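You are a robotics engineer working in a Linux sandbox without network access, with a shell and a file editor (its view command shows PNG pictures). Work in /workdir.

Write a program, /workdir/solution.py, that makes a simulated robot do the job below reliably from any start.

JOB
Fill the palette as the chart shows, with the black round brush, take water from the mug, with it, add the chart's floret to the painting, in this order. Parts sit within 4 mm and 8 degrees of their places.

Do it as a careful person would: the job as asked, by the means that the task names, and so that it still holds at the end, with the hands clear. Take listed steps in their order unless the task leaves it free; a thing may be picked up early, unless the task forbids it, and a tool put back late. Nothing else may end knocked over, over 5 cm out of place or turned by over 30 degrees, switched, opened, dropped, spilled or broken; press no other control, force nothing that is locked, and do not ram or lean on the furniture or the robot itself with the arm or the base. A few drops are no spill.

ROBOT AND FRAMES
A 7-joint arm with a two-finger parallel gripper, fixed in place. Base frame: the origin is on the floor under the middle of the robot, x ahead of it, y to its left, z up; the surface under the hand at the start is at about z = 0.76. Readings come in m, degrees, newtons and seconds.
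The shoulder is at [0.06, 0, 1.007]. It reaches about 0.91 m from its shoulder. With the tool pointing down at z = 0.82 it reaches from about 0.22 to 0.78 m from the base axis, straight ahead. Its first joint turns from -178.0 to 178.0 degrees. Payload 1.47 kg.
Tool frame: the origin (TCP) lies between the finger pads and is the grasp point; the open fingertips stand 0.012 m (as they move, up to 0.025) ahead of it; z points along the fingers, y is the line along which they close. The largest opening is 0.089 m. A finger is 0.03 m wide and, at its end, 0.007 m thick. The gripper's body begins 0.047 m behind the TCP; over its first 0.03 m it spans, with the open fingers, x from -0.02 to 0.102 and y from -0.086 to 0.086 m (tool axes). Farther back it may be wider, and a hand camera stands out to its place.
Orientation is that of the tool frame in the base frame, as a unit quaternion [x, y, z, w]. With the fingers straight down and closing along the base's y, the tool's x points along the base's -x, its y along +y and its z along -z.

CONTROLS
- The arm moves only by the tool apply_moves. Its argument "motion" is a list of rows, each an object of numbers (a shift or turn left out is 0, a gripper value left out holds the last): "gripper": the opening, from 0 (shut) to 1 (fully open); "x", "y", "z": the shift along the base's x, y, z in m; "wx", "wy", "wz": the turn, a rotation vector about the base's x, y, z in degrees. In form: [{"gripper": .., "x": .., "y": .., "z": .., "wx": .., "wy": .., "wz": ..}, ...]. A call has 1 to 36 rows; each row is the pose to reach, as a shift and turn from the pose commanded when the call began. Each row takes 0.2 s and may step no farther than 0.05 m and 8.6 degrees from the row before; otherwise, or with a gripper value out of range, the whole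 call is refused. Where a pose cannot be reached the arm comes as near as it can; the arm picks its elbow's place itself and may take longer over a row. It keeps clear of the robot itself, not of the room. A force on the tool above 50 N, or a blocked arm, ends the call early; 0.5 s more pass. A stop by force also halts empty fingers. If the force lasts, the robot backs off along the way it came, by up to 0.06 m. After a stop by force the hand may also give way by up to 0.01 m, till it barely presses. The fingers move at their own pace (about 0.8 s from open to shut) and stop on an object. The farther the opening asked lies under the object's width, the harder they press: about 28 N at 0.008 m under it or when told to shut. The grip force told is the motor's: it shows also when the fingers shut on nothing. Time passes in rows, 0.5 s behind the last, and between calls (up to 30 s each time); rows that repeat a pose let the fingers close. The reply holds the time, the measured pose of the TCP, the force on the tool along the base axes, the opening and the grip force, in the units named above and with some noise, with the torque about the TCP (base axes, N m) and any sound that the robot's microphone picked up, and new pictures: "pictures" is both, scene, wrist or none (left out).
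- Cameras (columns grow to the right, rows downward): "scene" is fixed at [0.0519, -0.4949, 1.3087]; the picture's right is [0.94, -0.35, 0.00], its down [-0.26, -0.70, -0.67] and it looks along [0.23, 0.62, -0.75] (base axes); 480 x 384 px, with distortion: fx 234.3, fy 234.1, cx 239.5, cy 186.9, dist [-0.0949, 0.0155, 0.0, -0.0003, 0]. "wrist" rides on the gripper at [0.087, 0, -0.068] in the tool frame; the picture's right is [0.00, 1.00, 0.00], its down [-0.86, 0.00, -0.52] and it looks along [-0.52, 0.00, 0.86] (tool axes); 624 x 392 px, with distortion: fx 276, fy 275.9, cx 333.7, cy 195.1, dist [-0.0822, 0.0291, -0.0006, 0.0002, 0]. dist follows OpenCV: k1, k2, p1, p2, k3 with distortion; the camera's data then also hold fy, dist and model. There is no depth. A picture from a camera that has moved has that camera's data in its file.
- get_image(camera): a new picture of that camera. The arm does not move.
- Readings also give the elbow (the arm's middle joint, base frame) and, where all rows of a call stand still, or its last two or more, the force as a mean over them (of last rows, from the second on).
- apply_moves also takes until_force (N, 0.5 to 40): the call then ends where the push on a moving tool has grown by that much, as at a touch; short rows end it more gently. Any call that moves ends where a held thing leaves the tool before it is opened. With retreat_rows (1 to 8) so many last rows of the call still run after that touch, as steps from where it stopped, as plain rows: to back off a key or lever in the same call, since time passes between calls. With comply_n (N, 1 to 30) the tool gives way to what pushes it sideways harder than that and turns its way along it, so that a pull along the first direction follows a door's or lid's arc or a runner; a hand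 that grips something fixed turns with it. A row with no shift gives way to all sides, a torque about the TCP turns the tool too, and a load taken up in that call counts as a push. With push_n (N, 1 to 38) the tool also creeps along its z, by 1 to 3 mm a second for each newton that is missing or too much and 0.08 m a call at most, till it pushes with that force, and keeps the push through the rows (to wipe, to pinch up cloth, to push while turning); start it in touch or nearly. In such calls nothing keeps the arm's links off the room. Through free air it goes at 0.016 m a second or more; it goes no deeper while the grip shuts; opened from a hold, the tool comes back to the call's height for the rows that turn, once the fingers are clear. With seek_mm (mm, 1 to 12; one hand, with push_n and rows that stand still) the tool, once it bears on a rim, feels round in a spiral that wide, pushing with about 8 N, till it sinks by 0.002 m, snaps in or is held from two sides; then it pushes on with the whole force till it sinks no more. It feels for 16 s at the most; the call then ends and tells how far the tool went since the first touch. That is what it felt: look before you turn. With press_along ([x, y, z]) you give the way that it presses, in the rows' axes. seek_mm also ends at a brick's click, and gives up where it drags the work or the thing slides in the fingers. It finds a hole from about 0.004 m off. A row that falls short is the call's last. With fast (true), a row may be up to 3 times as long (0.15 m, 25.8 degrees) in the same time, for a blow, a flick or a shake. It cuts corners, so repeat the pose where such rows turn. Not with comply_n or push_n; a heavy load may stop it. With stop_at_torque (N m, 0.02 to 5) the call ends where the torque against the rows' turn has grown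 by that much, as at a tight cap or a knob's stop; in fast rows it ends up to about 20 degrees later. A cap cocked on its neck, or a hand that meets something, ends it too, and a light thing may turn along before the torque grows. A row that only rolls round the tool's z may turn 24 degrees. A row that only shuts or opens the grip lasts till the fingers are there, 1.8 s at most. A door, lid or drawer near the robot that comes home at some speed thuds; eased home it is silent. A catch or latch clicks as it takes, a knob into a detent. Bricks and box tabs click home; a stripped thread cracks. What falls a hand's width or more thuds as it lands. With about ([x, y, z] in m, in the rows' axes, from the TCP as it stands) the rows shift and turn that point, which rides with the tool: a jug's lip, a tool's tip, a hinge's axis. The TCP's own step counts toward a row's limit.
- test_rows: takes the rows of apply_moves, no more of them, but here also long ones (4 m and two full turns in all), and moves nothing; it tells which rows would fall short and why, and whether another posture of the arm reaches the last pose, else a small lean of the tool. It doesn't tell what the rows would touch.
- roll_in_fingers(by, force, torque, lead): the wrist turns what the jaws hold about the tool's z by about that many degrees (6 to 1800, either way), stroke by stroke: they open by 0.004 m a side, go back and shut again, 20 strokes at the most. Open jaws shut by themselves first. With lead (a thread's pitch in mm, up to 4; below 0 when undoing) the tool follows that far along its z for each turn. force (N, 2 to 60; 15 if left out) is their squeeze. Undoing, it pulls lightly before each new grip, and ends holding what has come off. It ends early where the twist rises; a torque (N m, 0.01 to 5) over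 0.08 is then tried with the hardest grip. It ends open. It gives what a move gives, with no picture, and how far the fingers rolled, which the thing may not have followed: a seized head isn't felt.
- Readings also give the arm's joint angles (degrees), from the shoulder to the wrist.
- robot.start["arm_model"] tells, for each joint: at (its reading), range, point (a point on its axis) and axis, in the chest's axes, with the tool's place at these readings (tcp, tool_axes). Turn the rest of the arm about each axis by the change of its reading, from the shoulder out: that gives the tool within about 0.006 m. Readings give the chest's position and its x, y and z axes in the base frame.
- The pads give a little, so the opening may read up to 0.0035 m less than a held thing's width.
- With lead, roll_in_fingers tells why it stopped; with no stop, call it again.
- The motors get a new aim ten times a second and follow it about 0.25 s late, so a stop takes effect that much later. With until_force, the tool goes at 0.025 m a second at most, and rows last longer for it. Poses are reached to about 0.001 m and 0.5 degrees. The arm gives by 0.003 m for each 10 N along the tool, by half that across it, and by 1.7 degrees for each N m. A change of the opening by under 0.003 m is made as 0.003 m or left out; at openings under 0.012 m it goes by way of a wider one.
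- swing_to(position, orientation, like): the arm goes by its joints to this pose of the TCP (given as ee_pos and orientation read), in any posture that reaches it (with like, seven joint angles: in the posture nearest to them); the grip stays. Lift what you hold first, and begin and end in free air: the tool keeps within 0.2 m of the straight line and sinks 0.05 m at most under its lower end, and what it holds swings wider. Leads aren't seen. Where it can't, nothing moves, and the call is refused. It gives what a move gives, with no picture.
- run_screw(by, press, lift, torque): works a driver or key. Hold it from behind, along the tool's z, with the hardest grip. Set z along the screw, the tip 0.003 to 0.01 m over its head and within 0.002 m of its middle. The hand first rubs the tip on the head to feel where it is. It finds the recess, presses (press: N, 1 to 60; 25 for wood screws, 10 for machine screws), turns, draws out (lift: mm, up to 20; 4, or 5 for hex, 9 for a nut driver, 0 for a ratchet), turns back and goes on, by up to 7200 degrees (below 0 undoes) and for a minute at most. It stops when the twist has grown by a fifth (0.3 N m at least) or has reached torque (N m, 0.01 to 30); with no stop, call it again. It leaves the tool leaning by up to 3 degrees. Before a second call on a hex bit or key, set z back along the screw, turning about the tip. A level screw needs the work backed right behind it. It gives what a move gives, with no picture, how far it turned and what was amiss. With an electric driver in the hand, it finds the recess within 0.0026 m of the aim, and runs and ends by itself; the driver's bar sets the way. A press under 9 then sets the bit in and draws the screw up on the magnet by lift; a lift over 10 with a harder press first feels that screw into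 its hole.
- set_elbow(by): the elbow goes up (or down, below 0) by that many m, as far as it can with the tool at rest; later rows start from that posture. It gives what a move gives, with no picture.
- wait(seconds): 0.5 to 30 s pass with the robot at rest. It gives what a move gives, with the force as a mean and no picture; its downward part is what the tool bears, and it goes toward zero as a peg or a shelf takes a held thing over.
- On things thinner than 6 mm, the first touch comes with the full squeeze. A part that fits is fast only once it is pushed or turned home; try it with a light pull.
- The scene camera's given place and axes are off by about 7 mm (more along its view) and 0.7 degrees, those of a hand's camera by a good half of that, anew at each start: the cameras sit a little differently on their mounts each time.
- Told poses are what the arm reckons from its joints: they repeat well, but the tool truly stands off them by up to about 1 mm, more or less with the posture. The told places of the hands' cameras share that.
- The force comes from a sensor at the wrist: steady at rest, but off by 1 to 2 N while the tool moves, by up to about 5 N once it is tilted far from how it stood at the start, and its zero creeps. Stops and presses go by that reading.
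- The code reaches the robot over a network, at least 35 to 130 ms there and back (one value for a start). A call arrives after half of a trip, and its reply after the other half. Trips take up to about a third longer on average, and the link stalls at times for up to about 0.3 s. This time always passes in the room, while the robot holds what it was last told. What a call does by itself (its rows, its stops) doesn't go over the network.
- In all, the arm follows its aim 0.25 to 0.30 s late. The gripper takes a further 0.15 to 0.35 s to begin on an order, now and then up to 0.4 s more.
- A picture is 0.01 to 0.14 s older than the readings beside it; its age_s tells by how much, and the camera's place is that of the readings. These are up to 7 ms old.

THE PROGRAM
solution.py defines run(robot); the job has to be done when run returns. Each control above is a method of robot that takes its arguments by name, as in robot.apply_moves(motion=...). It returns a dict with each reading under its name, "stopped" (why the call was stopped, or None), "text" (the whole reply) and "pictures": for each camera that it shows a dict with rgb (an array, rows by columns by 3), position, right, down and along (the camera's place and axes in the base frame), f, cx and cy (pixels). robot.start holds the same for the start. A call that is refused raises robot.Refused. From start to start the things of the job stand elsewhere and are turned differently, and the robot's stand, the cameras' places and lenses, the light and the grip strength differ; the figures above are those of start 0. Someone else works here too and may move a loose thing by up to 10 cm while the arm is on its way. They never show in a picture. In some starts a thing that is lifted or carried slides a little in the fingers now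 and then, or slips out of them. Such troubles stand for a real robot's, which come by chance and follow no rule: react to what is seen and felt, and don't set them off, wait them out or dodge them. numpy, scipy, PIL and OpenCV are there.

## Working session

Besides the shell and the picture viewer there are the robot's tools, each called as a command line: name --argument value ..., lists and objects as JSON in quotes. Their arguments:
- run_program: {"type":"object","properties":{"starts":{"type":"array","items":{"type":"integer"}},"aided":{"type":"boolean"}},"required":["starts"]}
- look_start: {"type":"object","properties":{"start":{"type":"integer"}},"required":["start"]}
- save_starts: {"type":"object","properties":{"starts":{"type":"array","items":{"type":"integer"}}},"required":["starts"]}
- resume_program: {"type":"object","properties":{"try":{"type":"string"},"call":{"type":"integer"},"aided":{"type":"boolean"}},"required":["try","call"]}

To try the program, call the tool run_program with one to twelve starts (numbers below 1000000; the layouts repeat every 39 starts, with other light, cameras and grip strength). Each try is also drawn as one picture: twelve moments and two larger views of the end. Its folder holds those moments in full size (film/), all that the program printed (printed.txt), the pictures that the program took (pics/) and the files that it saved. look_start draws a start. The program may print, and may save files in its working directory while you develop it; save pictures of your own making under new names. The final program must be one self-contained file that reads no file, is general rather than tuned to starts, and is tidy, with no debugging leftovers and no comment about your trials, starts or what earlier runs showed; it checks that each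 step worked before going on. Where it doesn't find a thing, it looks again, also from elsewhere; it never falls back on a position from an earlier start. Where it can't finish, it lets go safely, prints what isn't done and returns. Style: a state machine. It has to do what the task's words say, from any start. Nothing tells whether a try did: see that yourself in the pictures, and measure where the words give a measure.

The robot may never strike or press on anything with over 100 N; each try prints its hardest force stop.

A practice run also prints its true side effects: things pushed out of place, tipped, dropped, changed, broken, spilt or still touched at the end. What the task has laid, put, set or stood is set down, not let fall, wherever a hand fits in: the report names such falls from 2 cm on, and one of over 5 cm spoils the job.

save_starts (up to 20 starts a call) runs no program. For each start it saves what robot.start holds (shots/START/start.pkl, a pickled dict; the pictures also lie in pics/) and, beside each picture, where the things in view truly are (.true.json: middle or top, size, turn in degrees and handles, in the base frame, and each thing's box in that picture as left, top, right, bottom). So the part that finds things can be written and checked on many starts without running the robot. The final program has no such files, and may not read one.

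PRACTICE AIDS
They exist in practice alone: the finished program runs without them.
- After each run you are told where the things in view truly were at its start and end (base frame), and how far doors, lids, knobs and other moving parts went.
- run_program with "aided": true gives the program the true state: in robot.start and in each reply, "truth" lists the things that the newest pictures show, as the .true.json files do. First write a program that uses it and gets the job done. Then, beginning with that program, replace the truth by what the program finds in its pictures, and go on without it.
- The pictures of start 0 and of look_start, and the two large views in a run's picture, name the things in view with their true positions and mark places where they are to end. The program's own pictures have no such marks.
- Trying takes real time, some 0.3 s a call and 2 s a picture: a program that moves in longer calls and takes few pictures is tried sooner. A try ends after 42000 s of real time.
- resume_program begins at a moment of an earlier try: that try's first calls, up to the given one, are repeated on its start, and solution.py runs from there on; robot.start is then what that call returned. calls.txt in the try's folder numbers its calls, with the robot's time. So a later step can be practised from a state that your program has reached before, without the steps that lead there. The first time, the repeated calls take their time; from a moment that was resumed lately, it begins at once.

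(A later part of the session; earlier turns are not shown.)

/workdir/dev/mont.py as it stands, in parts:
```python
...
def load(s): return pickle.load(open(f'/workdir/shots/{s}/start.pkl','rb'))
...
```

View /workdir/v/a.png

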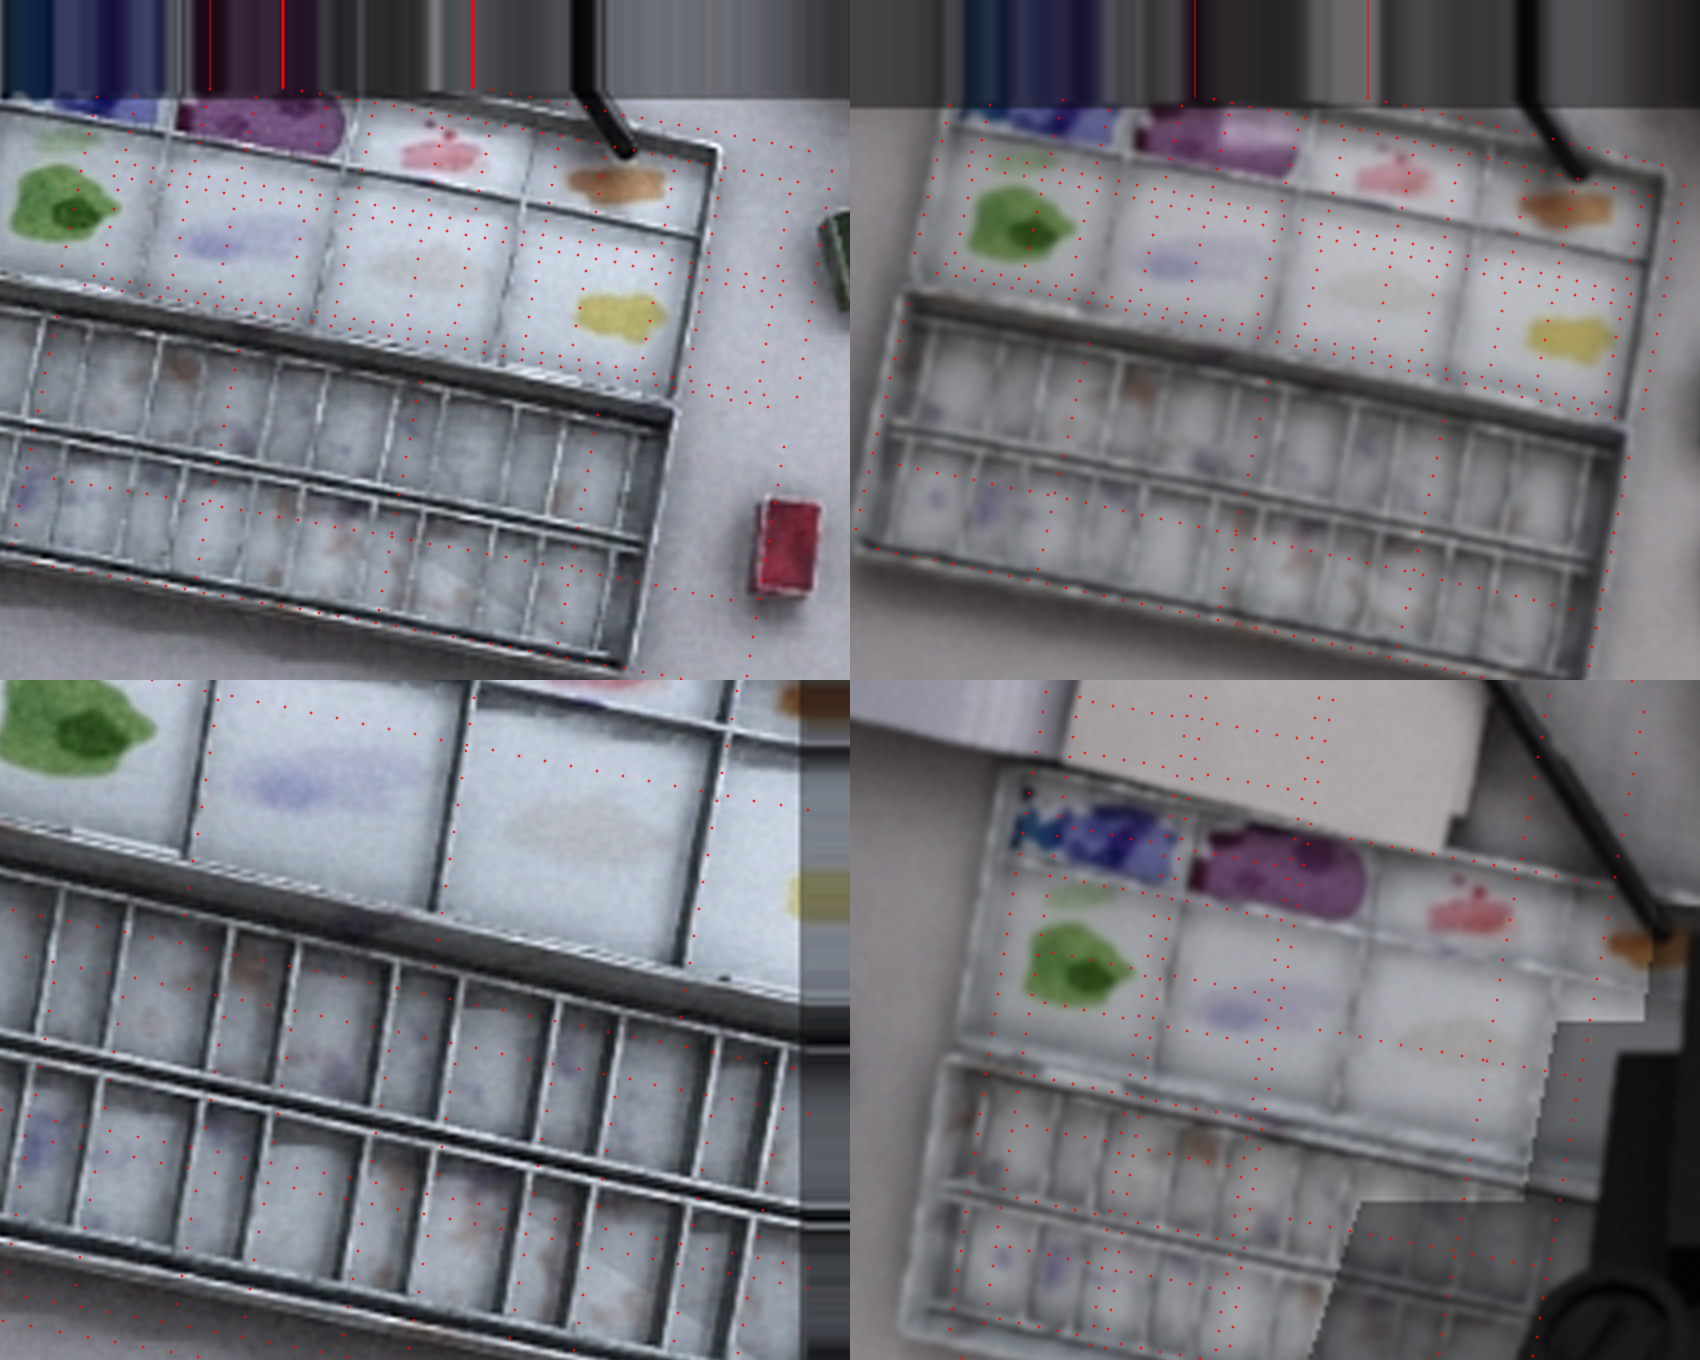

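```bash
cd /workdir && ls . src dev runs && cat src/10_base.py
```

```text
.:
dev
pics
runs
shots
solution.py
src
start0
v

dev:
P3.npy
build.sh
fitpal.py
geo.py
kin.py
lib0.py
mont.py
show.py
sol.py
t1.py
t2.py
t3.py
truth.py

runs:
003_start3
004_start3
005_start3
006_start0
006_start1
006_start13
006_start17
006_start2
006_start29
006_start36
006_start4
006_start5
006_start6
006_start7
006_start8
007_start3

src:
10_base.py
20_palette.py
30_pans.py
"""Fill the palette after the chart, wet the black brush in the mug and paint the floret.

Lengths are in metres and angles in degrees, in the base frame unless a name says otherwise.
All seeing is done with the wrist camera, whose mount is first measured against the palette.
"""
from dataclasses import dataclass
from enum import Enum, auto

import cv2
import numpy as np
from scipy import ndimage
from scipy.optimize import least_squares, linear_sum_assignment
from scipy.spatial.transform import Rotation

# The robot and its desk.
DESK_Z = 0.76
SHOULDER = np.array([0.06, 0.0, 1.007])
UP = np.array([0.0, 0.0, 1.0])
FULL_OPENING = 0.089
CAMERA_IN_TOOL = np.array([0.087, 0.0, -0.068])
LOOK_DOWN = 31.0  # the tool's lean at which the wrist camera looks straight down


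# ---------------------------------------------------------------- geometry

def unit(vector):
    return vector / np.linalg.norm(vector, axis=-1, keepdims=True)


def wrap(angle, period=360.0):
    return (angle + period / 2) % period - period / 2


def bearing(vector):
    return float(np.degrees(np.arctan2(vector[1], vector[0])))


def toward(angle):
    return np.array([np.cos(np.radians(angle)), np.sin(np.radians(angle)), 0.0])


def spin(angle):
    return np.column_stack([toward(angle), toward(angle + 90), UP])


def at_height(point, z):
    return np.array([point[0], point[1], z])


def apart(a, b):
    """Level distance between two points."""
    return float(np.hypot(a[0] - b[0], a[1] - b[1]))


def tool_axes(heading, lean):
    """The tool with its camera side toward `heading` and its fingers leaning that way."""
    return Rotation.from_euler("ZYX", [heading, -lean, 180], degrees=True).as_matrix()


def finger_reach(opening):
    """How far the fingertips stand ahead of the TCP."""
    return float(np.interp(opening, [0.0, 0.018, 0.029, 0.040, 0.062, 0.089],
                           [0.024, 0.025, 0.0247, 0.0236, 0.020, 0.012]))


def disc(radius):
    size = 2 * int(round(radius)) + 1
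    return cv2.getStructuringElement(cv2.MORPH_ELLIPSE, (size, size))


def blur(image, sigma):
    return cv2.GaussianBlur(image, (0, 0), sigma)


def read_at(image, pixels):
    """Interpolated values of an image at (column, row) places."""
    if image.ndim == 3:
        return np.stack([read_at(image[..., k], pixels) for k in range(3)], axis=-1)
    return ndimage.map_coordinates(image, [pixels[..., 1], pixels[..., 0]], order=1, mode="nearest")


def peaks(profiles, offsets):
    """Where each row of `profiles` is highest, to a fraction of a step, and how high."""
    rows = np.arange(len(profiles))
    best = profiles[:, 1:-1].argmax(axis=1) + 1
    before, top, after = (profiles[rows, best + k] for k in (-1, 0, 1))
    shift = np.clip((after - before) / np.maximum(2 * (2 * top - before - after), 1e-9), -1, 1)
    return offsets[best] + shift * (offsets[1] - offsets[0]), top


# ---------------------------------------------------------------- pictures

class View:
    """A wrist picture with its camera. `mount` is the shift and turn that the told pose lacks."""

    def __init__(self, reply, mount):
        picture = reply["pictures"]["wrist"]
        self.rgb = np.asarray(picture["rgb"], np.float32)
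        self.grey = self.rgb.mean(axis=2)
        self.focal = np.array([picture["f"], picture.get("fy", picture["f"])])
        self.middle = np.array([picture["cx"], picture["cy"]])
        self.dist = np.array(picture.get("dist", np.zeros(5)), float)
        self.told_eye = np.array(picture["position"], float)
        self.told_axes = Rotation.from_matrix(
            np.column_stack([picture["right"], picture["down"], picture["along"]])).as_matrix()
        self.tcp = np.array(reply["ee_pos"], float)
        self.tool = Rotation.from_quat(reply["orientation"]).as_matrix()
        self.remount(mount)
        self.clear = self._beside_fingers(reply["opening"])

    def remount(self, mount):
        self.eye = self.told_eye + self.told_axes @ mount[:3]
        self.axes = self.told_axes @ Rotation.from_rotvec(mount[3:]).as_matrix()

    def _beside_fingers(self, opening):
        """1 in the pixels that show the room, 0 on the gripper and along the picture's edge."""
        mask = np.zeros(self.grey.shape, np.float32)
        mask[3:-3, 3:-3] = 1
        tip, inner = finger_reach(opening), opening / 2 - 0.001
        parts = [(0.016, inner + 0.009, tip - 0.020, tip + 0.001),
                 (0.016, inner + 0.017, tip - 0.065, tip - 0.017),
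                 (0.020, inner + 0.028, tip - 0.070, tip - 0.040),
                 (0.020, 0.075, tip - 0.075, tip - 0.058)]
        for side in (-1, 1):
            for half, outer, back, front in parts:
                corners = np.array([[x, side * y, z] for x in (-half, half)
                                    for y in (inner, outer) for z in (back, front)])
                outline = self.project(self.from_tool(corners)).round().astype(np.int32)
                cv2.fillConvexPoly(mask, cv2.convexHull(outline), 0)
        return mask

    def from_tool(self, points):
        return self.tcp + points @ self.tool.T

    def to_tool(self, points):
        return (points - self.tcp) @ self.tool

    def project(self, points):
        local = (points - self.eye) @ self.axes
        depth = np.maximum(local[..., 2], 1e-3)
        x, y = np.clip(local[..., 0] / depth, -3, 3), np.clip(local[..., 1] / depth, -3, 3)
        k1, k2, p1, p2, k3 = self.dist
        r2 = x * x + y * y
        radial = 1 + r2 * (k1 + r2 * (k2 + r2 * k3))
        bent = np.stack([x * radial + 2 * p1 * x * y + p2 * (r2 + 2 * x * x),
                         y * radial + p1 * (r2 + 2 * y * y) + 2 * p2 * x * y], axis=-1)
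        return bent * self.focal + self.middle

    def rays(self, pixels):
        bent = (np.asarray(pixels, float) - self.middle) / self.focal
        flat = cv2.undistortPoints(bent.reshape(-1, 1, 2), np.eye(3), self.dist).reshape(bent.shape)
        return unit(np.concatenate([flat, np.ones_like(flat[..., :1])], axis=-1)) @ self.axes.T

    def on_level(self, pixels, z):
        rays = self.rays(pixels)
        return self.eye + rays * ((z - self.eye[2]) / rays[..., 2:])

    def shows(self, points):
        return read_at(self.clear, self.project(np.atleast_2d(points))) > 0.99

    def colour(self, points):
        return read_at(self.rgb, self.project(points))


class Plan:
    """A view redrawn as a map of the level plane through `centre`; rows run along x."""

    def __init__(self, view, centre, half, step):
        count = np.round(np.broadcast_to(half, 2) / step).astype(int)
        x, y = np.mgrid[-count[0]:count[0] + 1, -count[1]:count[1] + 1] * step
        self.step = step
        self.points = centre + np.stack([x, y, 0 * x], axis=-1)
        pixels = view.project(self.points).astype(np.float32)
        self.rgb = cv2.remap(view.rgb, pixels, None, cv2.INTER_LINEAR, borderMode=cv2.BORDER_REPLICATE)
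        self.seen = cv2.remap(view.clear, pixels, None, cv2.INTER_LINEAR) > 0.99
        self.grey = self.rgb.mean(axis=2)

    def white(self):
        """The colour in which the pale desk shows."""
        pale = self.seen & (np.ptp(self.rgb, axis=2) < 0.3 * self.grey)
        if pale.sum() < 20:
            return np.full(3, 160.0)
        low, high = np.percentile(self.grey[pale], [50, 80])
        return self.rgb[pale & (self.grey >= low) & (self.grey <= high)].mean(axis=0)
```

```bash
cd /workdir && cat src/20_palette.py src/30_pans.py && cat dev/t2.py dev/t3.py dev/build.sh dev/show.py dev/truth.py
```

```text
# ---------------------------------------------------------------- the palette

SLOT_PITCH = 0.0385
SLOT_ROW = 0.0194  # from the palette's middle line to the middle of a row
DIVIDER_HEIGHT = 0.0055
FLOOR_HEIGHT = 0.0012


def palette_lines(spacing):
    """Points on the bright tops of the palette's walls, and the way that each wall runs.

    The origin is amid the slots, level with the dividers' tops; x points to the open lid.
    """
    crosswise = [(y * SLOT_PITCH + side * 0.0115, 0.0, row * 0.007, row * 0.032)
                 for y in np.arange(-2.5, 3) for side in (-1, 1) for row in (-1, 1)]
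    crosswise += [(y, 0.0064, -0.038, 0.038) for y in (-0.1184, 0.1184)]
    crosswise += [(y, 0.0024, 0.053, 0.128) for y in (-0.1183, 0.1183)]
    crosswise += [(y, -0.0008, 0.053, 0.128) for y in (-0.0592, -0.0001, 0.0579)]
    lengthwise = [(x, 0.0, -0.11, 0.11) for x in (-0.0365, -0.0023, 0.0023, 0.0365)]
    lengthwise += [(x, z, -0.11, 0.11) for x, z in
                   ((-0.0431, 0.0064), (0.0431, 0.0064), (0.1042, -0.0005), (0.1329, 0.0024))]
    points, ways = [], []
    for axis, lines in enumerate((crosswise, lengthwise)):
        for place, z, first, last in lines:
            for run in np.linspace(first, last, int(abs(last - first) / spacing) + 1):
                points.append([run, place, z] if axis == 0 else [place, run, z])
                ways.append(np.eye(3)[axis])
    return np.array(points), np.array(ways)


WALL_POINTS, WALL_WAYS = palette_lines(0.006)


@dataclass
class Palette:
    centre: np.ndarray
    yaw: float

    @property
    def desk_z(self):
        return self.centre[2] - DIVIDER_HEIGHT

    def place(self, local):
        return self.centre + np.asarray(local) @ spin(self.yaw).T

    def local(self, points):
        return (points - self.centre) @ spin(self.yaw)

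    def slot(self, index):
        """Slots count as the chart reads: the hinge's row first, each from left to right."""
        row, column = divmod(index, 6)
        return self.place([SLOT_ROW * (1 - 2 * row), (2.5 - column) * SLOT_PITCH, 0.0])

    def covers(self, points, margin=0.0):
        local = self.local(points)
        return (abs(local[..., 0] - 0.045) < 0.089 + margin) & (abs(local[..., 1]) < 0.119 + margin)


def spot_palette(view, centre, half, yaws):
    """The pose, within `half` of `centre`, in which the palette's walls best match bright lines."""
    step, reach = 0.0015, 120
    plan = Plan(view, centre, np.asarray(half) + reach * step, step)
    shade = np.log(plan.grey + 10)
    lines = np.clip(blur(shade, 0.7) - blur(shade, 2.0), -0.04, 0.04) * plan.seen
    model = palette_lines(step)[0]
    best, found = -np.inf, None
    for yaw in yaws:
        cells = np.round((model @ spin(yaw).T)[:, :2] / step).astype(int) + reach
        stencil = np.zeros((2 * reach + 1, 2 * reach + 1), np.float32)
        stencil[cells[:, 0], cells[:, 1]] = 1
        _, score, _, (column, row) = cv2.minMaxLoc(cv2.matchTemplate(lines, stencil, cv2.TM_CCORR))
        if score > best:
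            best, found = score, Palette(plan.points[row + reach, column + reach], float(yaw))
    return found


def match_walls(view, palette, reach):
    """For wall points with a bright line within `reach` pixels: index, that pixel, its normal."""
    points = palette.place(WALL_POINTS)
    pixels = view.project(points)
    ways = unit(view.project(palette.place(WALL_POINTS + 1e-4 * WALL_WAYS)) - pixels + 1e-12)
    normals = ways[:, ::-1] * [-1, 1]
    offsets = np.arange(-reach - 2, reach + 2.01, 0.5)
    shade = np.log(blur(view.grey, 0.8) + 10)
    across = read_at(shade, pixels[:, None] + normals[:, None] * offsets[:, None])
    left, top, right = across[:, :-8], across[:, 4:-4], across[:, 8:]
    shift, height = peaks(top - np.maximum(left, right) / 2 - (left + right) / 4, offsets[4:-4])
    good = np.flatnonzero((height > 0.02) & (abs(shift) < reach - 0.25) & view.shows(points))
    return good, (pixels + normals * shift[:, None])[good], normals[good]


def wall_misfit(view, palette, matches):
    index, pixels, normals = matches
    return ((view.project(palette.place(WALL_POINTS[index])) - pixels) * normals).sum(axis=1)


def fit_palette(view, guess):
    """The palette's pose refined in one view, or None if it is not about there."""
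    pose = np.append(guess.centre, guess.yaw)
    for reach in (3.0, 2.0, 1.5):
        matches = match_walls(view, Palette(pose[:3], pose[3]), reach)
        if len(matches[0]) < 40:
            return None
        fit = least_squares(
            lambda p: np.append(wall_misfit(view, Palette(p[:3], p[3]), matches),
                                (p[2] - guess.centre[2]) * 100),
            pose, x_scale=[1e-3, 1e-3, 1e-3, 0.5], loss="cauchy", f_scale=0.5, max_nfev=20)
        pose = fit.x
    palette = Palette(pose[:3], pose[3])
    share = (abs(fit.fun) < 0.7).sum() / max(view.shows(palette.place(WALL_POINTS)).sum(), 1)
    return palette if share > 0.4 else None


def find_palette(view, near=None):
    """The palette anywhere in the view, or within a centimetre of the pose `near`."""
    if near is not None:
        return fit_palette(view, spot_palette(view, near.centre, 0.012, near.yaw + np.arange(-2, 3)))
    middle = view.on_level(view.middle, DESK_Z + DIVIDER_HEIGHT)
    return fit_palette(view, spot_palette(view, middle, (0.22, 0.3), np.arange(-180, 180, 2.0)))


def measure_mount(views, palettes):
    """The camera's mount that makes the palette stand in one place in all views, and that place."""
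    matches = [match_walls(view, palette, 1.5) for view, palette in zip(views, palettes)]

    def misfit(p):
        errors = []
        for view, match, play in zip(views, matches, p[10:].reshape(-1, 3)):
            view.remount(p[:6])
            errors.append(wall_misfit(view, Palette(p[6:9] + play, np.degrees(p[9])), match))
        errors = np.concatenate(errors)
        softened = 0.4 * np.sign(errors) * np.sqrt(np.log1p((errors / 0.4) ** 2))
        return np.concatenate([softened, p[10:] * 1000, p[:6] * 30])

    start = np.concatenate([np.zeros(6), palettes[0].centre, [np.radians(palettes[0].yaw)],
                            np.ravel([one.centre - palettes[0].centre for one in palettes])])
    p = least_squares(misfit, start, x_scale=1e-3, max_nfev=40).x
    return p[:6], Palette(p[6:9], float(np.degrees(p[9]))), float(abs(p[10:]).max())


# ---------------------------------------------------------------- the pans

PAN_HEIGHT = 0.0087  # of the paint's face over the pan's foot
PAINT_HALF = np.array([0.0139, 0.0084])  # half the length and width of that face


@dataclass
class Pan:
    centre: np.ndarray  # the middle of the paint's face
    yaw: float  # the way that its length runs
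    colour: np.ndarray  # as a share of white
    half: np.ndarray


def fit_pan(view, centre, yaw, white, slack=0.0012):
    """A pan's level paint face fitted by its four edges, or None if there is no such face."""
    along = np.linspace(-0.75, 0.75, 9)
    stations = np.array([[side, t] for side in (-1, 1) for t in along]
                        + [[t, side] for side in (-1, 1) for t in along])
    normals = np.trunc(stations)
    core = np.array([[a, b] for a in along for b in along]) * 0.85
    centre, half = np.array(centre, float), PAINT_HALF.copy()
    for reach in (0.003, 0.002, 0.0012, 0.0012):
        axes = spin(yaw)[:, :2].T
        inside = view.colour(centre + core * PAINT_HALF @ axes) / white
        colour = np.median(inside, axis=0)
        weights = np.maximum(1 - colour, 0.02) ** 2
        offsets = np.arange(-reach - 0.0006, reach + 0.00061, 0.0002)
        edge = centre + stations * half @ axes
        across = view.colour(edge[:, None] + (normals @ axes)[:, None] * offsets[:, None])
        paler = np.sqrt(np.maximum((across / white - colour) @ weights / weights.sum(), 0) + 0.1)
        shift, rise = peaks(paler[:, 6:] - paler[:, :-6], offsets[3:-3])
        shown = view.shows(edge)
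        arms = stations * half
        design = np.column_stack([normals, arms[:, 0] * normals[:, 1] - arms[:, 1] * normals[:, 0],
                                  abs(normals)])
        damping = np.diag([0.01, 0.01, 1e-6, 0.3, 0.3])
        trust = found = 1.0 * (shown & (rise > 0.025))
        for _ in range(4):
            change = np.linalg.solve((design.T * trust) @ design + damping,
                                     (design.T * trust) @ shift + damping[:, 3:] @ (PAINT_HALF - half))
            miss = shift - design @ change
            trust = found / (1 + (miss / (0.25 * reach)) ** 2)
        centre, yaw, half = centre + change[:2] @ axes, yaw + np.degrees(change[2]), half + change[3:]
    on_edge = (found * (abs(miss) < 0.5 * slack)).reshape(4, -1).sum(axis=1)
    even = np.percentile(abs(inside - colour).max(axis=1), 85) < 0.16
    if on_edge.min() < 3 or on_edge.sum() < 26 or abs(half - PAINT_HALF).max() > slack or not even:
        return None
    return Pan(centre, wrap(yaw, 180), inside.mean(axis=0), half)


def paint_patches(plan, white):
    """Centre and yaw of each patch of one deep colour that is about as large as a pan's face."""
    tone = blur(plan.rgb / white.astype(np.float32), 0.0007 / plan.step)
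    deep = (tone.min(axis=2) < 0.45) & plan.seen
    room = cv2.distanceTransform(deep.astype(np.uint8), cv2.DIST_L2, 5) * plan.step
    span = int(0.03 / plan.step)
    patches = []
    for _ in range(150):
        row, column = np.unravel_index(room.argmax(), room.shape)
        if room[row, column] < 0.005:
            break
        top, left = max(row - span, 0), max(column - span, 0)
        window = np.s_[top:row + span, left:column + span]
        close = np.linalg.norm(plan.points[window] - plan.points[row, column], axis=2) < 0.004
        colour = np.median(tone[window][close], axis=0)
        alike = np.linalg.norm((tone[window] - colour) / (0.11 + 0.2 * colour), axis=2) < 1
        alike = cv2.morphologyEx(alike.astype(np.uint8), cv2.MORPH_OPEN, disc(0.003 / plan.step))
        labels = cv2.connectedComponents(alike)[1]
        patch = (labels == labels[row - top, column - left]) & (alike > 0)
        room[window][patch | close] = 0
        if 0.5 < patch.sum() * plan.step ** 2 / (4 * PAINT_HALF.prod()) < 1.7:
            (x, y), (length, width), yaw = cv2.minAreaRect(
                (plan.points[window][patch][:, :2] * 1000).astype(np.float32))
            patches.append((np.array([x / 1000, y / 1000, plan.points[0, 0, 2]]),
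                            yaw if length > width else yaw + 90))
    return patches


def find_pans(view, centre, half, slack=0.0012):
    """The pans whose faces are level with `centre` and within `half` of it."""
    plan = Plan(view, centre, half, 0.001)
    pans = []
    for place, yaw in paint_patches(plan, plan.white()):
        pan = fit_pan(view, place, yaw, Plan(view, place, 0.05, 0.002).white(), slack)
        if pan is not None and all(apart(pan.centre, other.centre) > 0.008 for other in pans):
            pans.append(pan)
    return pans


import pickle,glob,time
from sol import *
np.set_printoptions(suppress=True,precision=3,linewidth=170)
L=lambda f:pickle.load(open(f,'rb'))
C={}
for d in sorted(glob.glob('runs/006_start*')):
    rs=[L(f'{d}/{n}.pkl') for n in ('survey','left','right','far','chartfar')]
    vs=[View(r,np.zeros(6)) for r in rs]
    t=time.time(); p=find_palette(vs[0]); t1=time.time()-t
    ps=[p]+[find_palette(v,p) for v in vs[1:]]
    ok=[i for i,q in enumerate(ps) if q is not None]
    t=time.time();m,p,play=measure_mount([vs[i] for i in ok],[ps[i] for i in ok]); t2=time.time()-t
    pickle.dump((m,p.centre,p.yaw),open(d+'/mount.pk','wb'))
    T={t['name']:t for r in rs for t in r['truth'] if t['name'].endswith('pan')}
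    msg=''
    for v in vs[:3]:
        v.remount(m); t=time.time(); pans=find_pans(v,at_height(p.centre,p.desk_z+PAN_HEIGHT),(0.25,0.42)); t3=time.time()-t
        E=[];fp=0
        for q in pans:
            n=min(T,key=lambda n:apart(T[n]['centre'],q.centre))
            if apart(T[n]['centre'],q.centre)>0.005: fp+=1; print('FP',q);continue
            E.append([*(q.centre-T[n]['centre'])[:2]*1e3,wrap(q.yaw-T[n]['yaw']-90,180),*q.half*1e3]); C.setdefault(n,[]).append(q.colour)
        E=np.array(E); msg+=f' | {len(E)} {abs(E[:,:3]).max(0).round(1)} {E[:,3:].mean(0).round(1)}'
    print(d[9:],len(ok),(m[:3]*1e3).round(1),(p.centre*1e3).round(1),round(p.yaw,2),round(play*1e3,2),msg,f'{t1:.1f} {t2:.1f} {t3:.1f}')
for n,c in C.items(): c=np.array(c); print(n,len(c),c.mean(0),c.std(0),(c-c.mean(1)[:,None]).std(0))
import pickle,glob,time
from sol import *
np.set_printoptions(suppress=True,precision=4,linewidth=170)
L=lambda f:pickle.load(open(f,'rb'))
ims=[]
for s,n in ((0,'survey'),(1,'survey'),(0,'left'),(1,'far')):
    v=View(L(f'runs/006_start{s}/{n}.pkl'),np.zeros(6))
    middle = v.on_level(v.middle, DESK_Z + DIVIDER_HEIGHT)
    g=spot_palette(v, middle, (0.22, 0.3), np.arange(-180, 180, 2.0)); p=fit_palette(v,g); print(g,p)
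    im=cv2.resize((v.rgb*(0.6+0.4*v.clear[...,None])).astype(np.uint8),None,fx=4,fy=4,interpolation=cv2.INTER_CUBIC)
    for q,c in ((g,(255,0,0)),(p,(0,255,0))):
        if q is not None:
            for u in v.project(q.place(WALL_POINTS)): cv2.circle(im,tuple(((u+.5)*4).astype(int)),1,c,-1)
    u=(v.project(g.place([0.04,0,0]))*4).astype(int); ims.append(cv2.getRectSubPix(im,(850,680),tuple(map(float,u))))
cv2.imwrite('v/a.png',np.vstack([np.hstack(ims[:2]),np.hstack(ims[2:])])[...,::-1])
#!/bin/sh
# build.sh [dev]: concatenate sources
cd /workdir; cat src/[0-9]*.py > dev/sol.py
if [ -n "$1" ]; then cat dev/sol.py dev/$1.py > solution.py; else cp dev/sol.py solution.py; fi
import pickle,cv2,sys,numpy as np
# show.py out scale files...
out,sc=sys.argv[1],float(sys.argv[2])
ims=[]
for f in sys.argv[3:]:
    if f.endswith('.pkl'):
        p=list(pickle.load(open(f,'rb'))['pictures'].values())[0]['rgb'][...,::-1]
    else: p=cv2.imread(f)
    if p.shape[1]==624: p=p[::-1,::-1]
    ims.append(cv2.resize(p,None,fx=sc,fy=sc,interpolation=cv2.INTER_CUBIC))
nc=max(1,int(1900//ims[0].shape[1])); nc=min(nc,len(ims))
H=max(i.shape[0] for i in ims);W=max(i.shape[1] for i in ims)
ims=[cv2.copyMakeBorder(i,0,H-i.shape[0],0,W-i.shape[1],0) for i in ims]
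while len(ims)%nc: ims.append(np.zeros_like(ims[0]))
cv2.imwrite(out,np.vstack([np.hstack(ims[i:i+nc]) for i in range(0,len(ims),nc)]))
import json,pickle,numpy as np
def truth(s):
    T={}
    for c in ('scene','wrist'):
        for t in json.load(open(f'/workdir/shots/{s}/pics/000_{c}.true.json'))['things']: T[t['name']]=t
    return T
if __name__=='__main__':
    names=set()
    for s in range(39):
        T=truth(s); d=pickle.load(open(f'/workdir/shots/{s}/start.pkl','rb'))
        names|=set(T)
        P=np.array([t['centre'] for n,t in T.items() if 'pan' in n.split()])
        Y=[t['yaw'] for n,t in T.items() if 'pan' in n.split()]
        b=T.get('black round brush',{});m=T.get('marbled mug',{});p=T.get('begun flower painting',{})
        print(s,len(T),np.round(d['ee_pos'],2),'pans',len(P),P.min(0),P.max(0)[:2],int(min(Y)),int(max(Y)),'br',b.get('centre'),b.get('yaw'),b.get('tilt'),b.get('size',[0,0,0])[2],'mug',m.get('centre'),m.get('size'),'pt',p.get('centre'))
    print(names)
```

```bash
cd /workdir && python3 dev/show.py v/a.png 1.5 runs/006_start0/survey.pkl runs/006_start1/survey.pkl runs/006_start0/left.pkl runs/006_start1/far.pkl; cat dev/lib0.py; python3 -c "
import pickle
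for n in 'chartfar,chart,survey,left,right,far,mug,brush'.split(','):
    r=pickle.load(open(f'runs/006_start0/{n}.pkl','rb')); print(n,r['ee_pos'],r['orientation'],r['opening'])
print(r.keys()); print(r['text']); print({k:v for k,v in r['pictures']['wrist'].items() if k!='rgb'})
for t in r['truth']: print(t)
"
```

```text
import pickle
import numpy as np, cv2
from scipy.spatial.transform import Rotation as Rot
DOWN = Rot.from_quat([0,1,0,0])
def ori(yaw=0,pitch=0):
    return Rot.from_euler('z',yaw,degrees=True)*Rot.from_euler('y',-pitch,degrees=True)*DOWN
class Arm:
    def __init__(s,robot):
        s.r=robot; s.last=robot.start
        s.p=np.array(robot.start['ee_pos'],float); s.R=Rot.from_quat(robot.start['orientation']); s.n=0
    def go(s,p=None,R=None,g=None,step=0.045,hold=0,**kw):
        p=s.p if p is None else np.array(p,float); R=s.R if R is None else R
        d=p-s.p; w=(R*s.R.inv()).as_rotvec(degrees=True)
        n=int(max(1,np.ceil(np.linalg.norm(d)/step),np.ceil(np.linalg.norm(w)/8)))
        rows=[]
        for i in list(range(1,n+1))+[n]*hold:
            r=dict(zip(('x','y','z','wx','wy','wz'),map(float,np.r_[d,w]*i/n)))
            if g is not None: r['gripper']=float(g)
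            rows.append(r)
        o=s.last=s.r.apply_moves(motion=rows,**kw)
        s.p=p; s.R=R
        e=np.array(o['ee_pos'])-p
        print('go',np.round(p,4),'err',np.round(e*1000,1),np.round((Rot.from_quat(o['orientation'])*R.inv()).as_rotvec(degrees=True),2),'F',o['contact_force'],'op',o['opening'],o['grip_force'],o['stopped'],o['joint angles'])
        return o
    def shot(s,name,cam='wrist'):
        o=s.r.get_image(camera=cam)
        pickle.dump(o,open(name+'.pkl','wb'))
        return o
    def cam_to(s,target,dist,yaw,pitch,**kw):
        R=ori(yaw,pitch); al=R.apply([-0.517,0,0.856])
        c=np.array(target)-al*dist
        return s.go(c-R.apply([0.087,0,-0.068]),R,**kw)
    def swing(s,p,R,like):
        o=s.last=s.r.swing_to(position=list(map(float,p)),orientation=list(map(float,R.as_quat())),like=list(map(float,like)))
        s.p=np.array(p,float); s.R=R
        print('swing',o['ee_pos'],o['joint angles'],o['stopped'],o['t'])
        return o
    def snap(s,name,**kw):
        o=s.go(hold=1,pictures='wrist',**kw)
        pickle.dump(o,open(name+'.pkl','wb'))
        return o
chartfar [0.5201, 0.1005, 0.9999] [0.129, 0.976, -0.024, 0.172] 0.0888
chart [0.836, -0.0428, 1.0331] [0.209, 0.953, -0.048, 0.214] 0.0888
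survey [0.41, 0.0302, 1.01] [0.963, 0.002, 0.269, 0.0] 0.0
left [0.4812, 0.2195, 0.8975] [0.964, 0.0, 0.267, 0.001] 0.0
right [0.4811, -0.12, 0.8966] [0.964, 0.0, 0.267, 0.001] 0.0
far [0.6813, -0.0801, 0.9868] [0.964, 0.0, 0.266, 0.002] 0.0
mug [0.7113, -0.1699, 0.9465] [0.964, 0.001, 0.267, 0.001] 0.0
brush [0.691, 0.0198, 0.9068] [0.964, 0.001, 0.267, 0.001] 0.0
dict_keys(['stopped', 'text', 't', 'ee_pos', 'orientation', 'contact_force', 'mean force', 'ft_torque', 'opening', 'grip_force', 'joint angles', 'elbow', "joints allow a turn about the tool's z of", 'chest position', 'chest axes', 'truth', 'pictures'])
t: 40.4
ee_pos: [0.691, 0.0198, 0.9068]
orientation: [0.964, 0.001, 0.267, 0.001]
contact_force: [0.8, 0.9, 0.8]
mean force: [0.76, 0.88, 0.8]
ft_torque: [-0.13, 0.2, -0.08]
opening: 0.0
grip_force: 22.2
joint angles: [46.8, 27.0, -46.2, 113.6, 44.4, 20.6, -29.3]
elbow: [0.2009, 0.0939, 1.2519]
joints allow a turn about the tool's z of: [220.0, -220.0]
chest position: [-0.0, -0.0001, 1.007]
chest axes: [[1.0, 0.0, 0.0], [0.0, 1.0, 0.0], [0.0, 0.0, 1.0]]
{'position': array([0.7293, 0.0204, 1.0097]), 'right': array([ 4.0e-04, -1.0e+00,  2.5e-03]), 'down': array([-1.0e+00, -4.0e-04,  5.2e-03]), 'along': array([-0.0051, -0.0025, -1.    ]), 'f': 276.0, 'cx': 333.7, 'cy': 195.1, 'fy': 275.9, 'dist': array([-0.0822,  0.0291, -0.0006,  0.0002,  0.    ]), 'model': 'radial', 'age_s': 0.037}
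{'name': 'lemon yellow paint pan', 'centre': [0.561, 0.207, 0.764], 'size': [0.019, 0.03, 0.009], 'yaw': -106.0, 'tilt': 0, 'foot_top_z': [0.76, 0.769]}
{'name': 'yellow ochre paint pan', 'centre': [0.557, -0.158, 0.764], 'size': [0.019, 0.03, 0.009], 'yaw': -93.0, 'tilt': 0, 'foot_top_z': [0.76, 0.769]}
{'name': 'orange paint pan', 'centre': [0.482, -0.162, 0.764], 'size': [0.019, 0.03, 0.009], 'yaw': -91.0, 'tilt': 0, 'foot_top_z': [0.76, 0.769]}
{'name': 'scarlet paint pan', 'centre': [0.637, 0.253, 0.764], 'size': [0.019, 0.03, 0.009], 'yaw': -103.0, 'tilt': 0, 'foot_top_z': [0.76, 0.769]}
{'name': 'rose paint pan', 'centre': [0.552, -0.107, 0.764], 'size': [0.019, 0.03, 0.009], 'yaw': -97.0, 'tilt': 0, 'foot_top_z': [0.76, 0.769]}
{'name': 'violet paint pan', 'centre': [0.617, 0.214, 0.764], 'size': [0.019, 0.03, 0.009], 'yaw': -86.0, 'tilt': 0, 'foot_top_z': [0.76, 0.769]}
{'name': 'ultramarine paint pan', 'centre': [0.63, -0.182, 0.764], 'size': [0.019, 0.03, 0.009], 'yaw': -105.0, 'tilt': 0, 'foot_top_z': [0.76, 0.769]}
{'name': 'turquoise paint pan', 'centre': [0.479, 0.256, 0.764], 'size': [0.019, 0.03, 0.009], 'yaw': -88.0, 'tilt': 0, 'foot_top_z': [0.76, 0.769]}
{'name': 'sap green paint pan', 'centre': [0.649, -0.135, 0.764], 'size': [0.019, 0.03, 0.009], 'yaw': -77.0, 'tilt': 0, 'foot_top_z': [0.76, 0.769]}
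{'name': 'burnt sienna paint pan', 'centre': [0.511, 0.205, 0.764], 'size': [0.019, 0.03, 0.009], 'yaw': -92.0, 'tilt': 0, 'foot_top_z': [0.76, 0.769]}
{'name': 'blue grey paint pan', 'centre': [0.554, 0.25, 0.764], 'size': [0.019, 0.03, 0.009], 'yaw': -108.0, 'tilt': 0, 'foot_top_z': [0.76, 0.769]}
{'name': 'lamp black paint pan', 'centre': [0.476, -0.118, 0.764], 'size': [0.019, 0.03, 0.009], 'yaw': -90.0, 'tilt': 0, 'foot_top_z': [0.76, 0.769]}
{'name': 'black round brush', 'centre': [0.755, -0.006, 0.774], 'size': [0.009, 0.009, 0.188], 'yaw': -57.0, 'tilt': 89, 'foot_top_z': [0.768, 0.78]}
{'name': 'marbled mug', 'centre': [0.786, -0.195, 0.812], 'size': [0.116, 0.084, 0.095], 'yaw': -80.0, 'tilt': 0, 'foot_top_z': [0.764, 0.859]}
{'name': 'begun flower painting', 'centre': [0.8, 0.047, 0.769], 'corners': [[0.898, 0.085, 0.769], [0.728, 0.125, 0.769], [0.701, 0.009, 0.769], [0.871, -0.031, 0.769]], 'top_z': 0.769, 'own_corners': [[0.728, 0.125, 0.769], [0.701, 0.009, 0.769], [0.871, -0.031, 0.769], [0.898, 0.085, 0.769]], 'lies_open': 1.0}
{'name': 'palette lid', 'centre': [0.663, 0.036, 0.762], 'handles': [[0.69, -0.06, 0.766]], 'moves': 'turns', 'axis': [0.19, 0.98, 0.0], 'pivot': [0.618, 0.045, 0.77], 'now': 180.0, 'shut_open': [0.0, 180.0]}
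```

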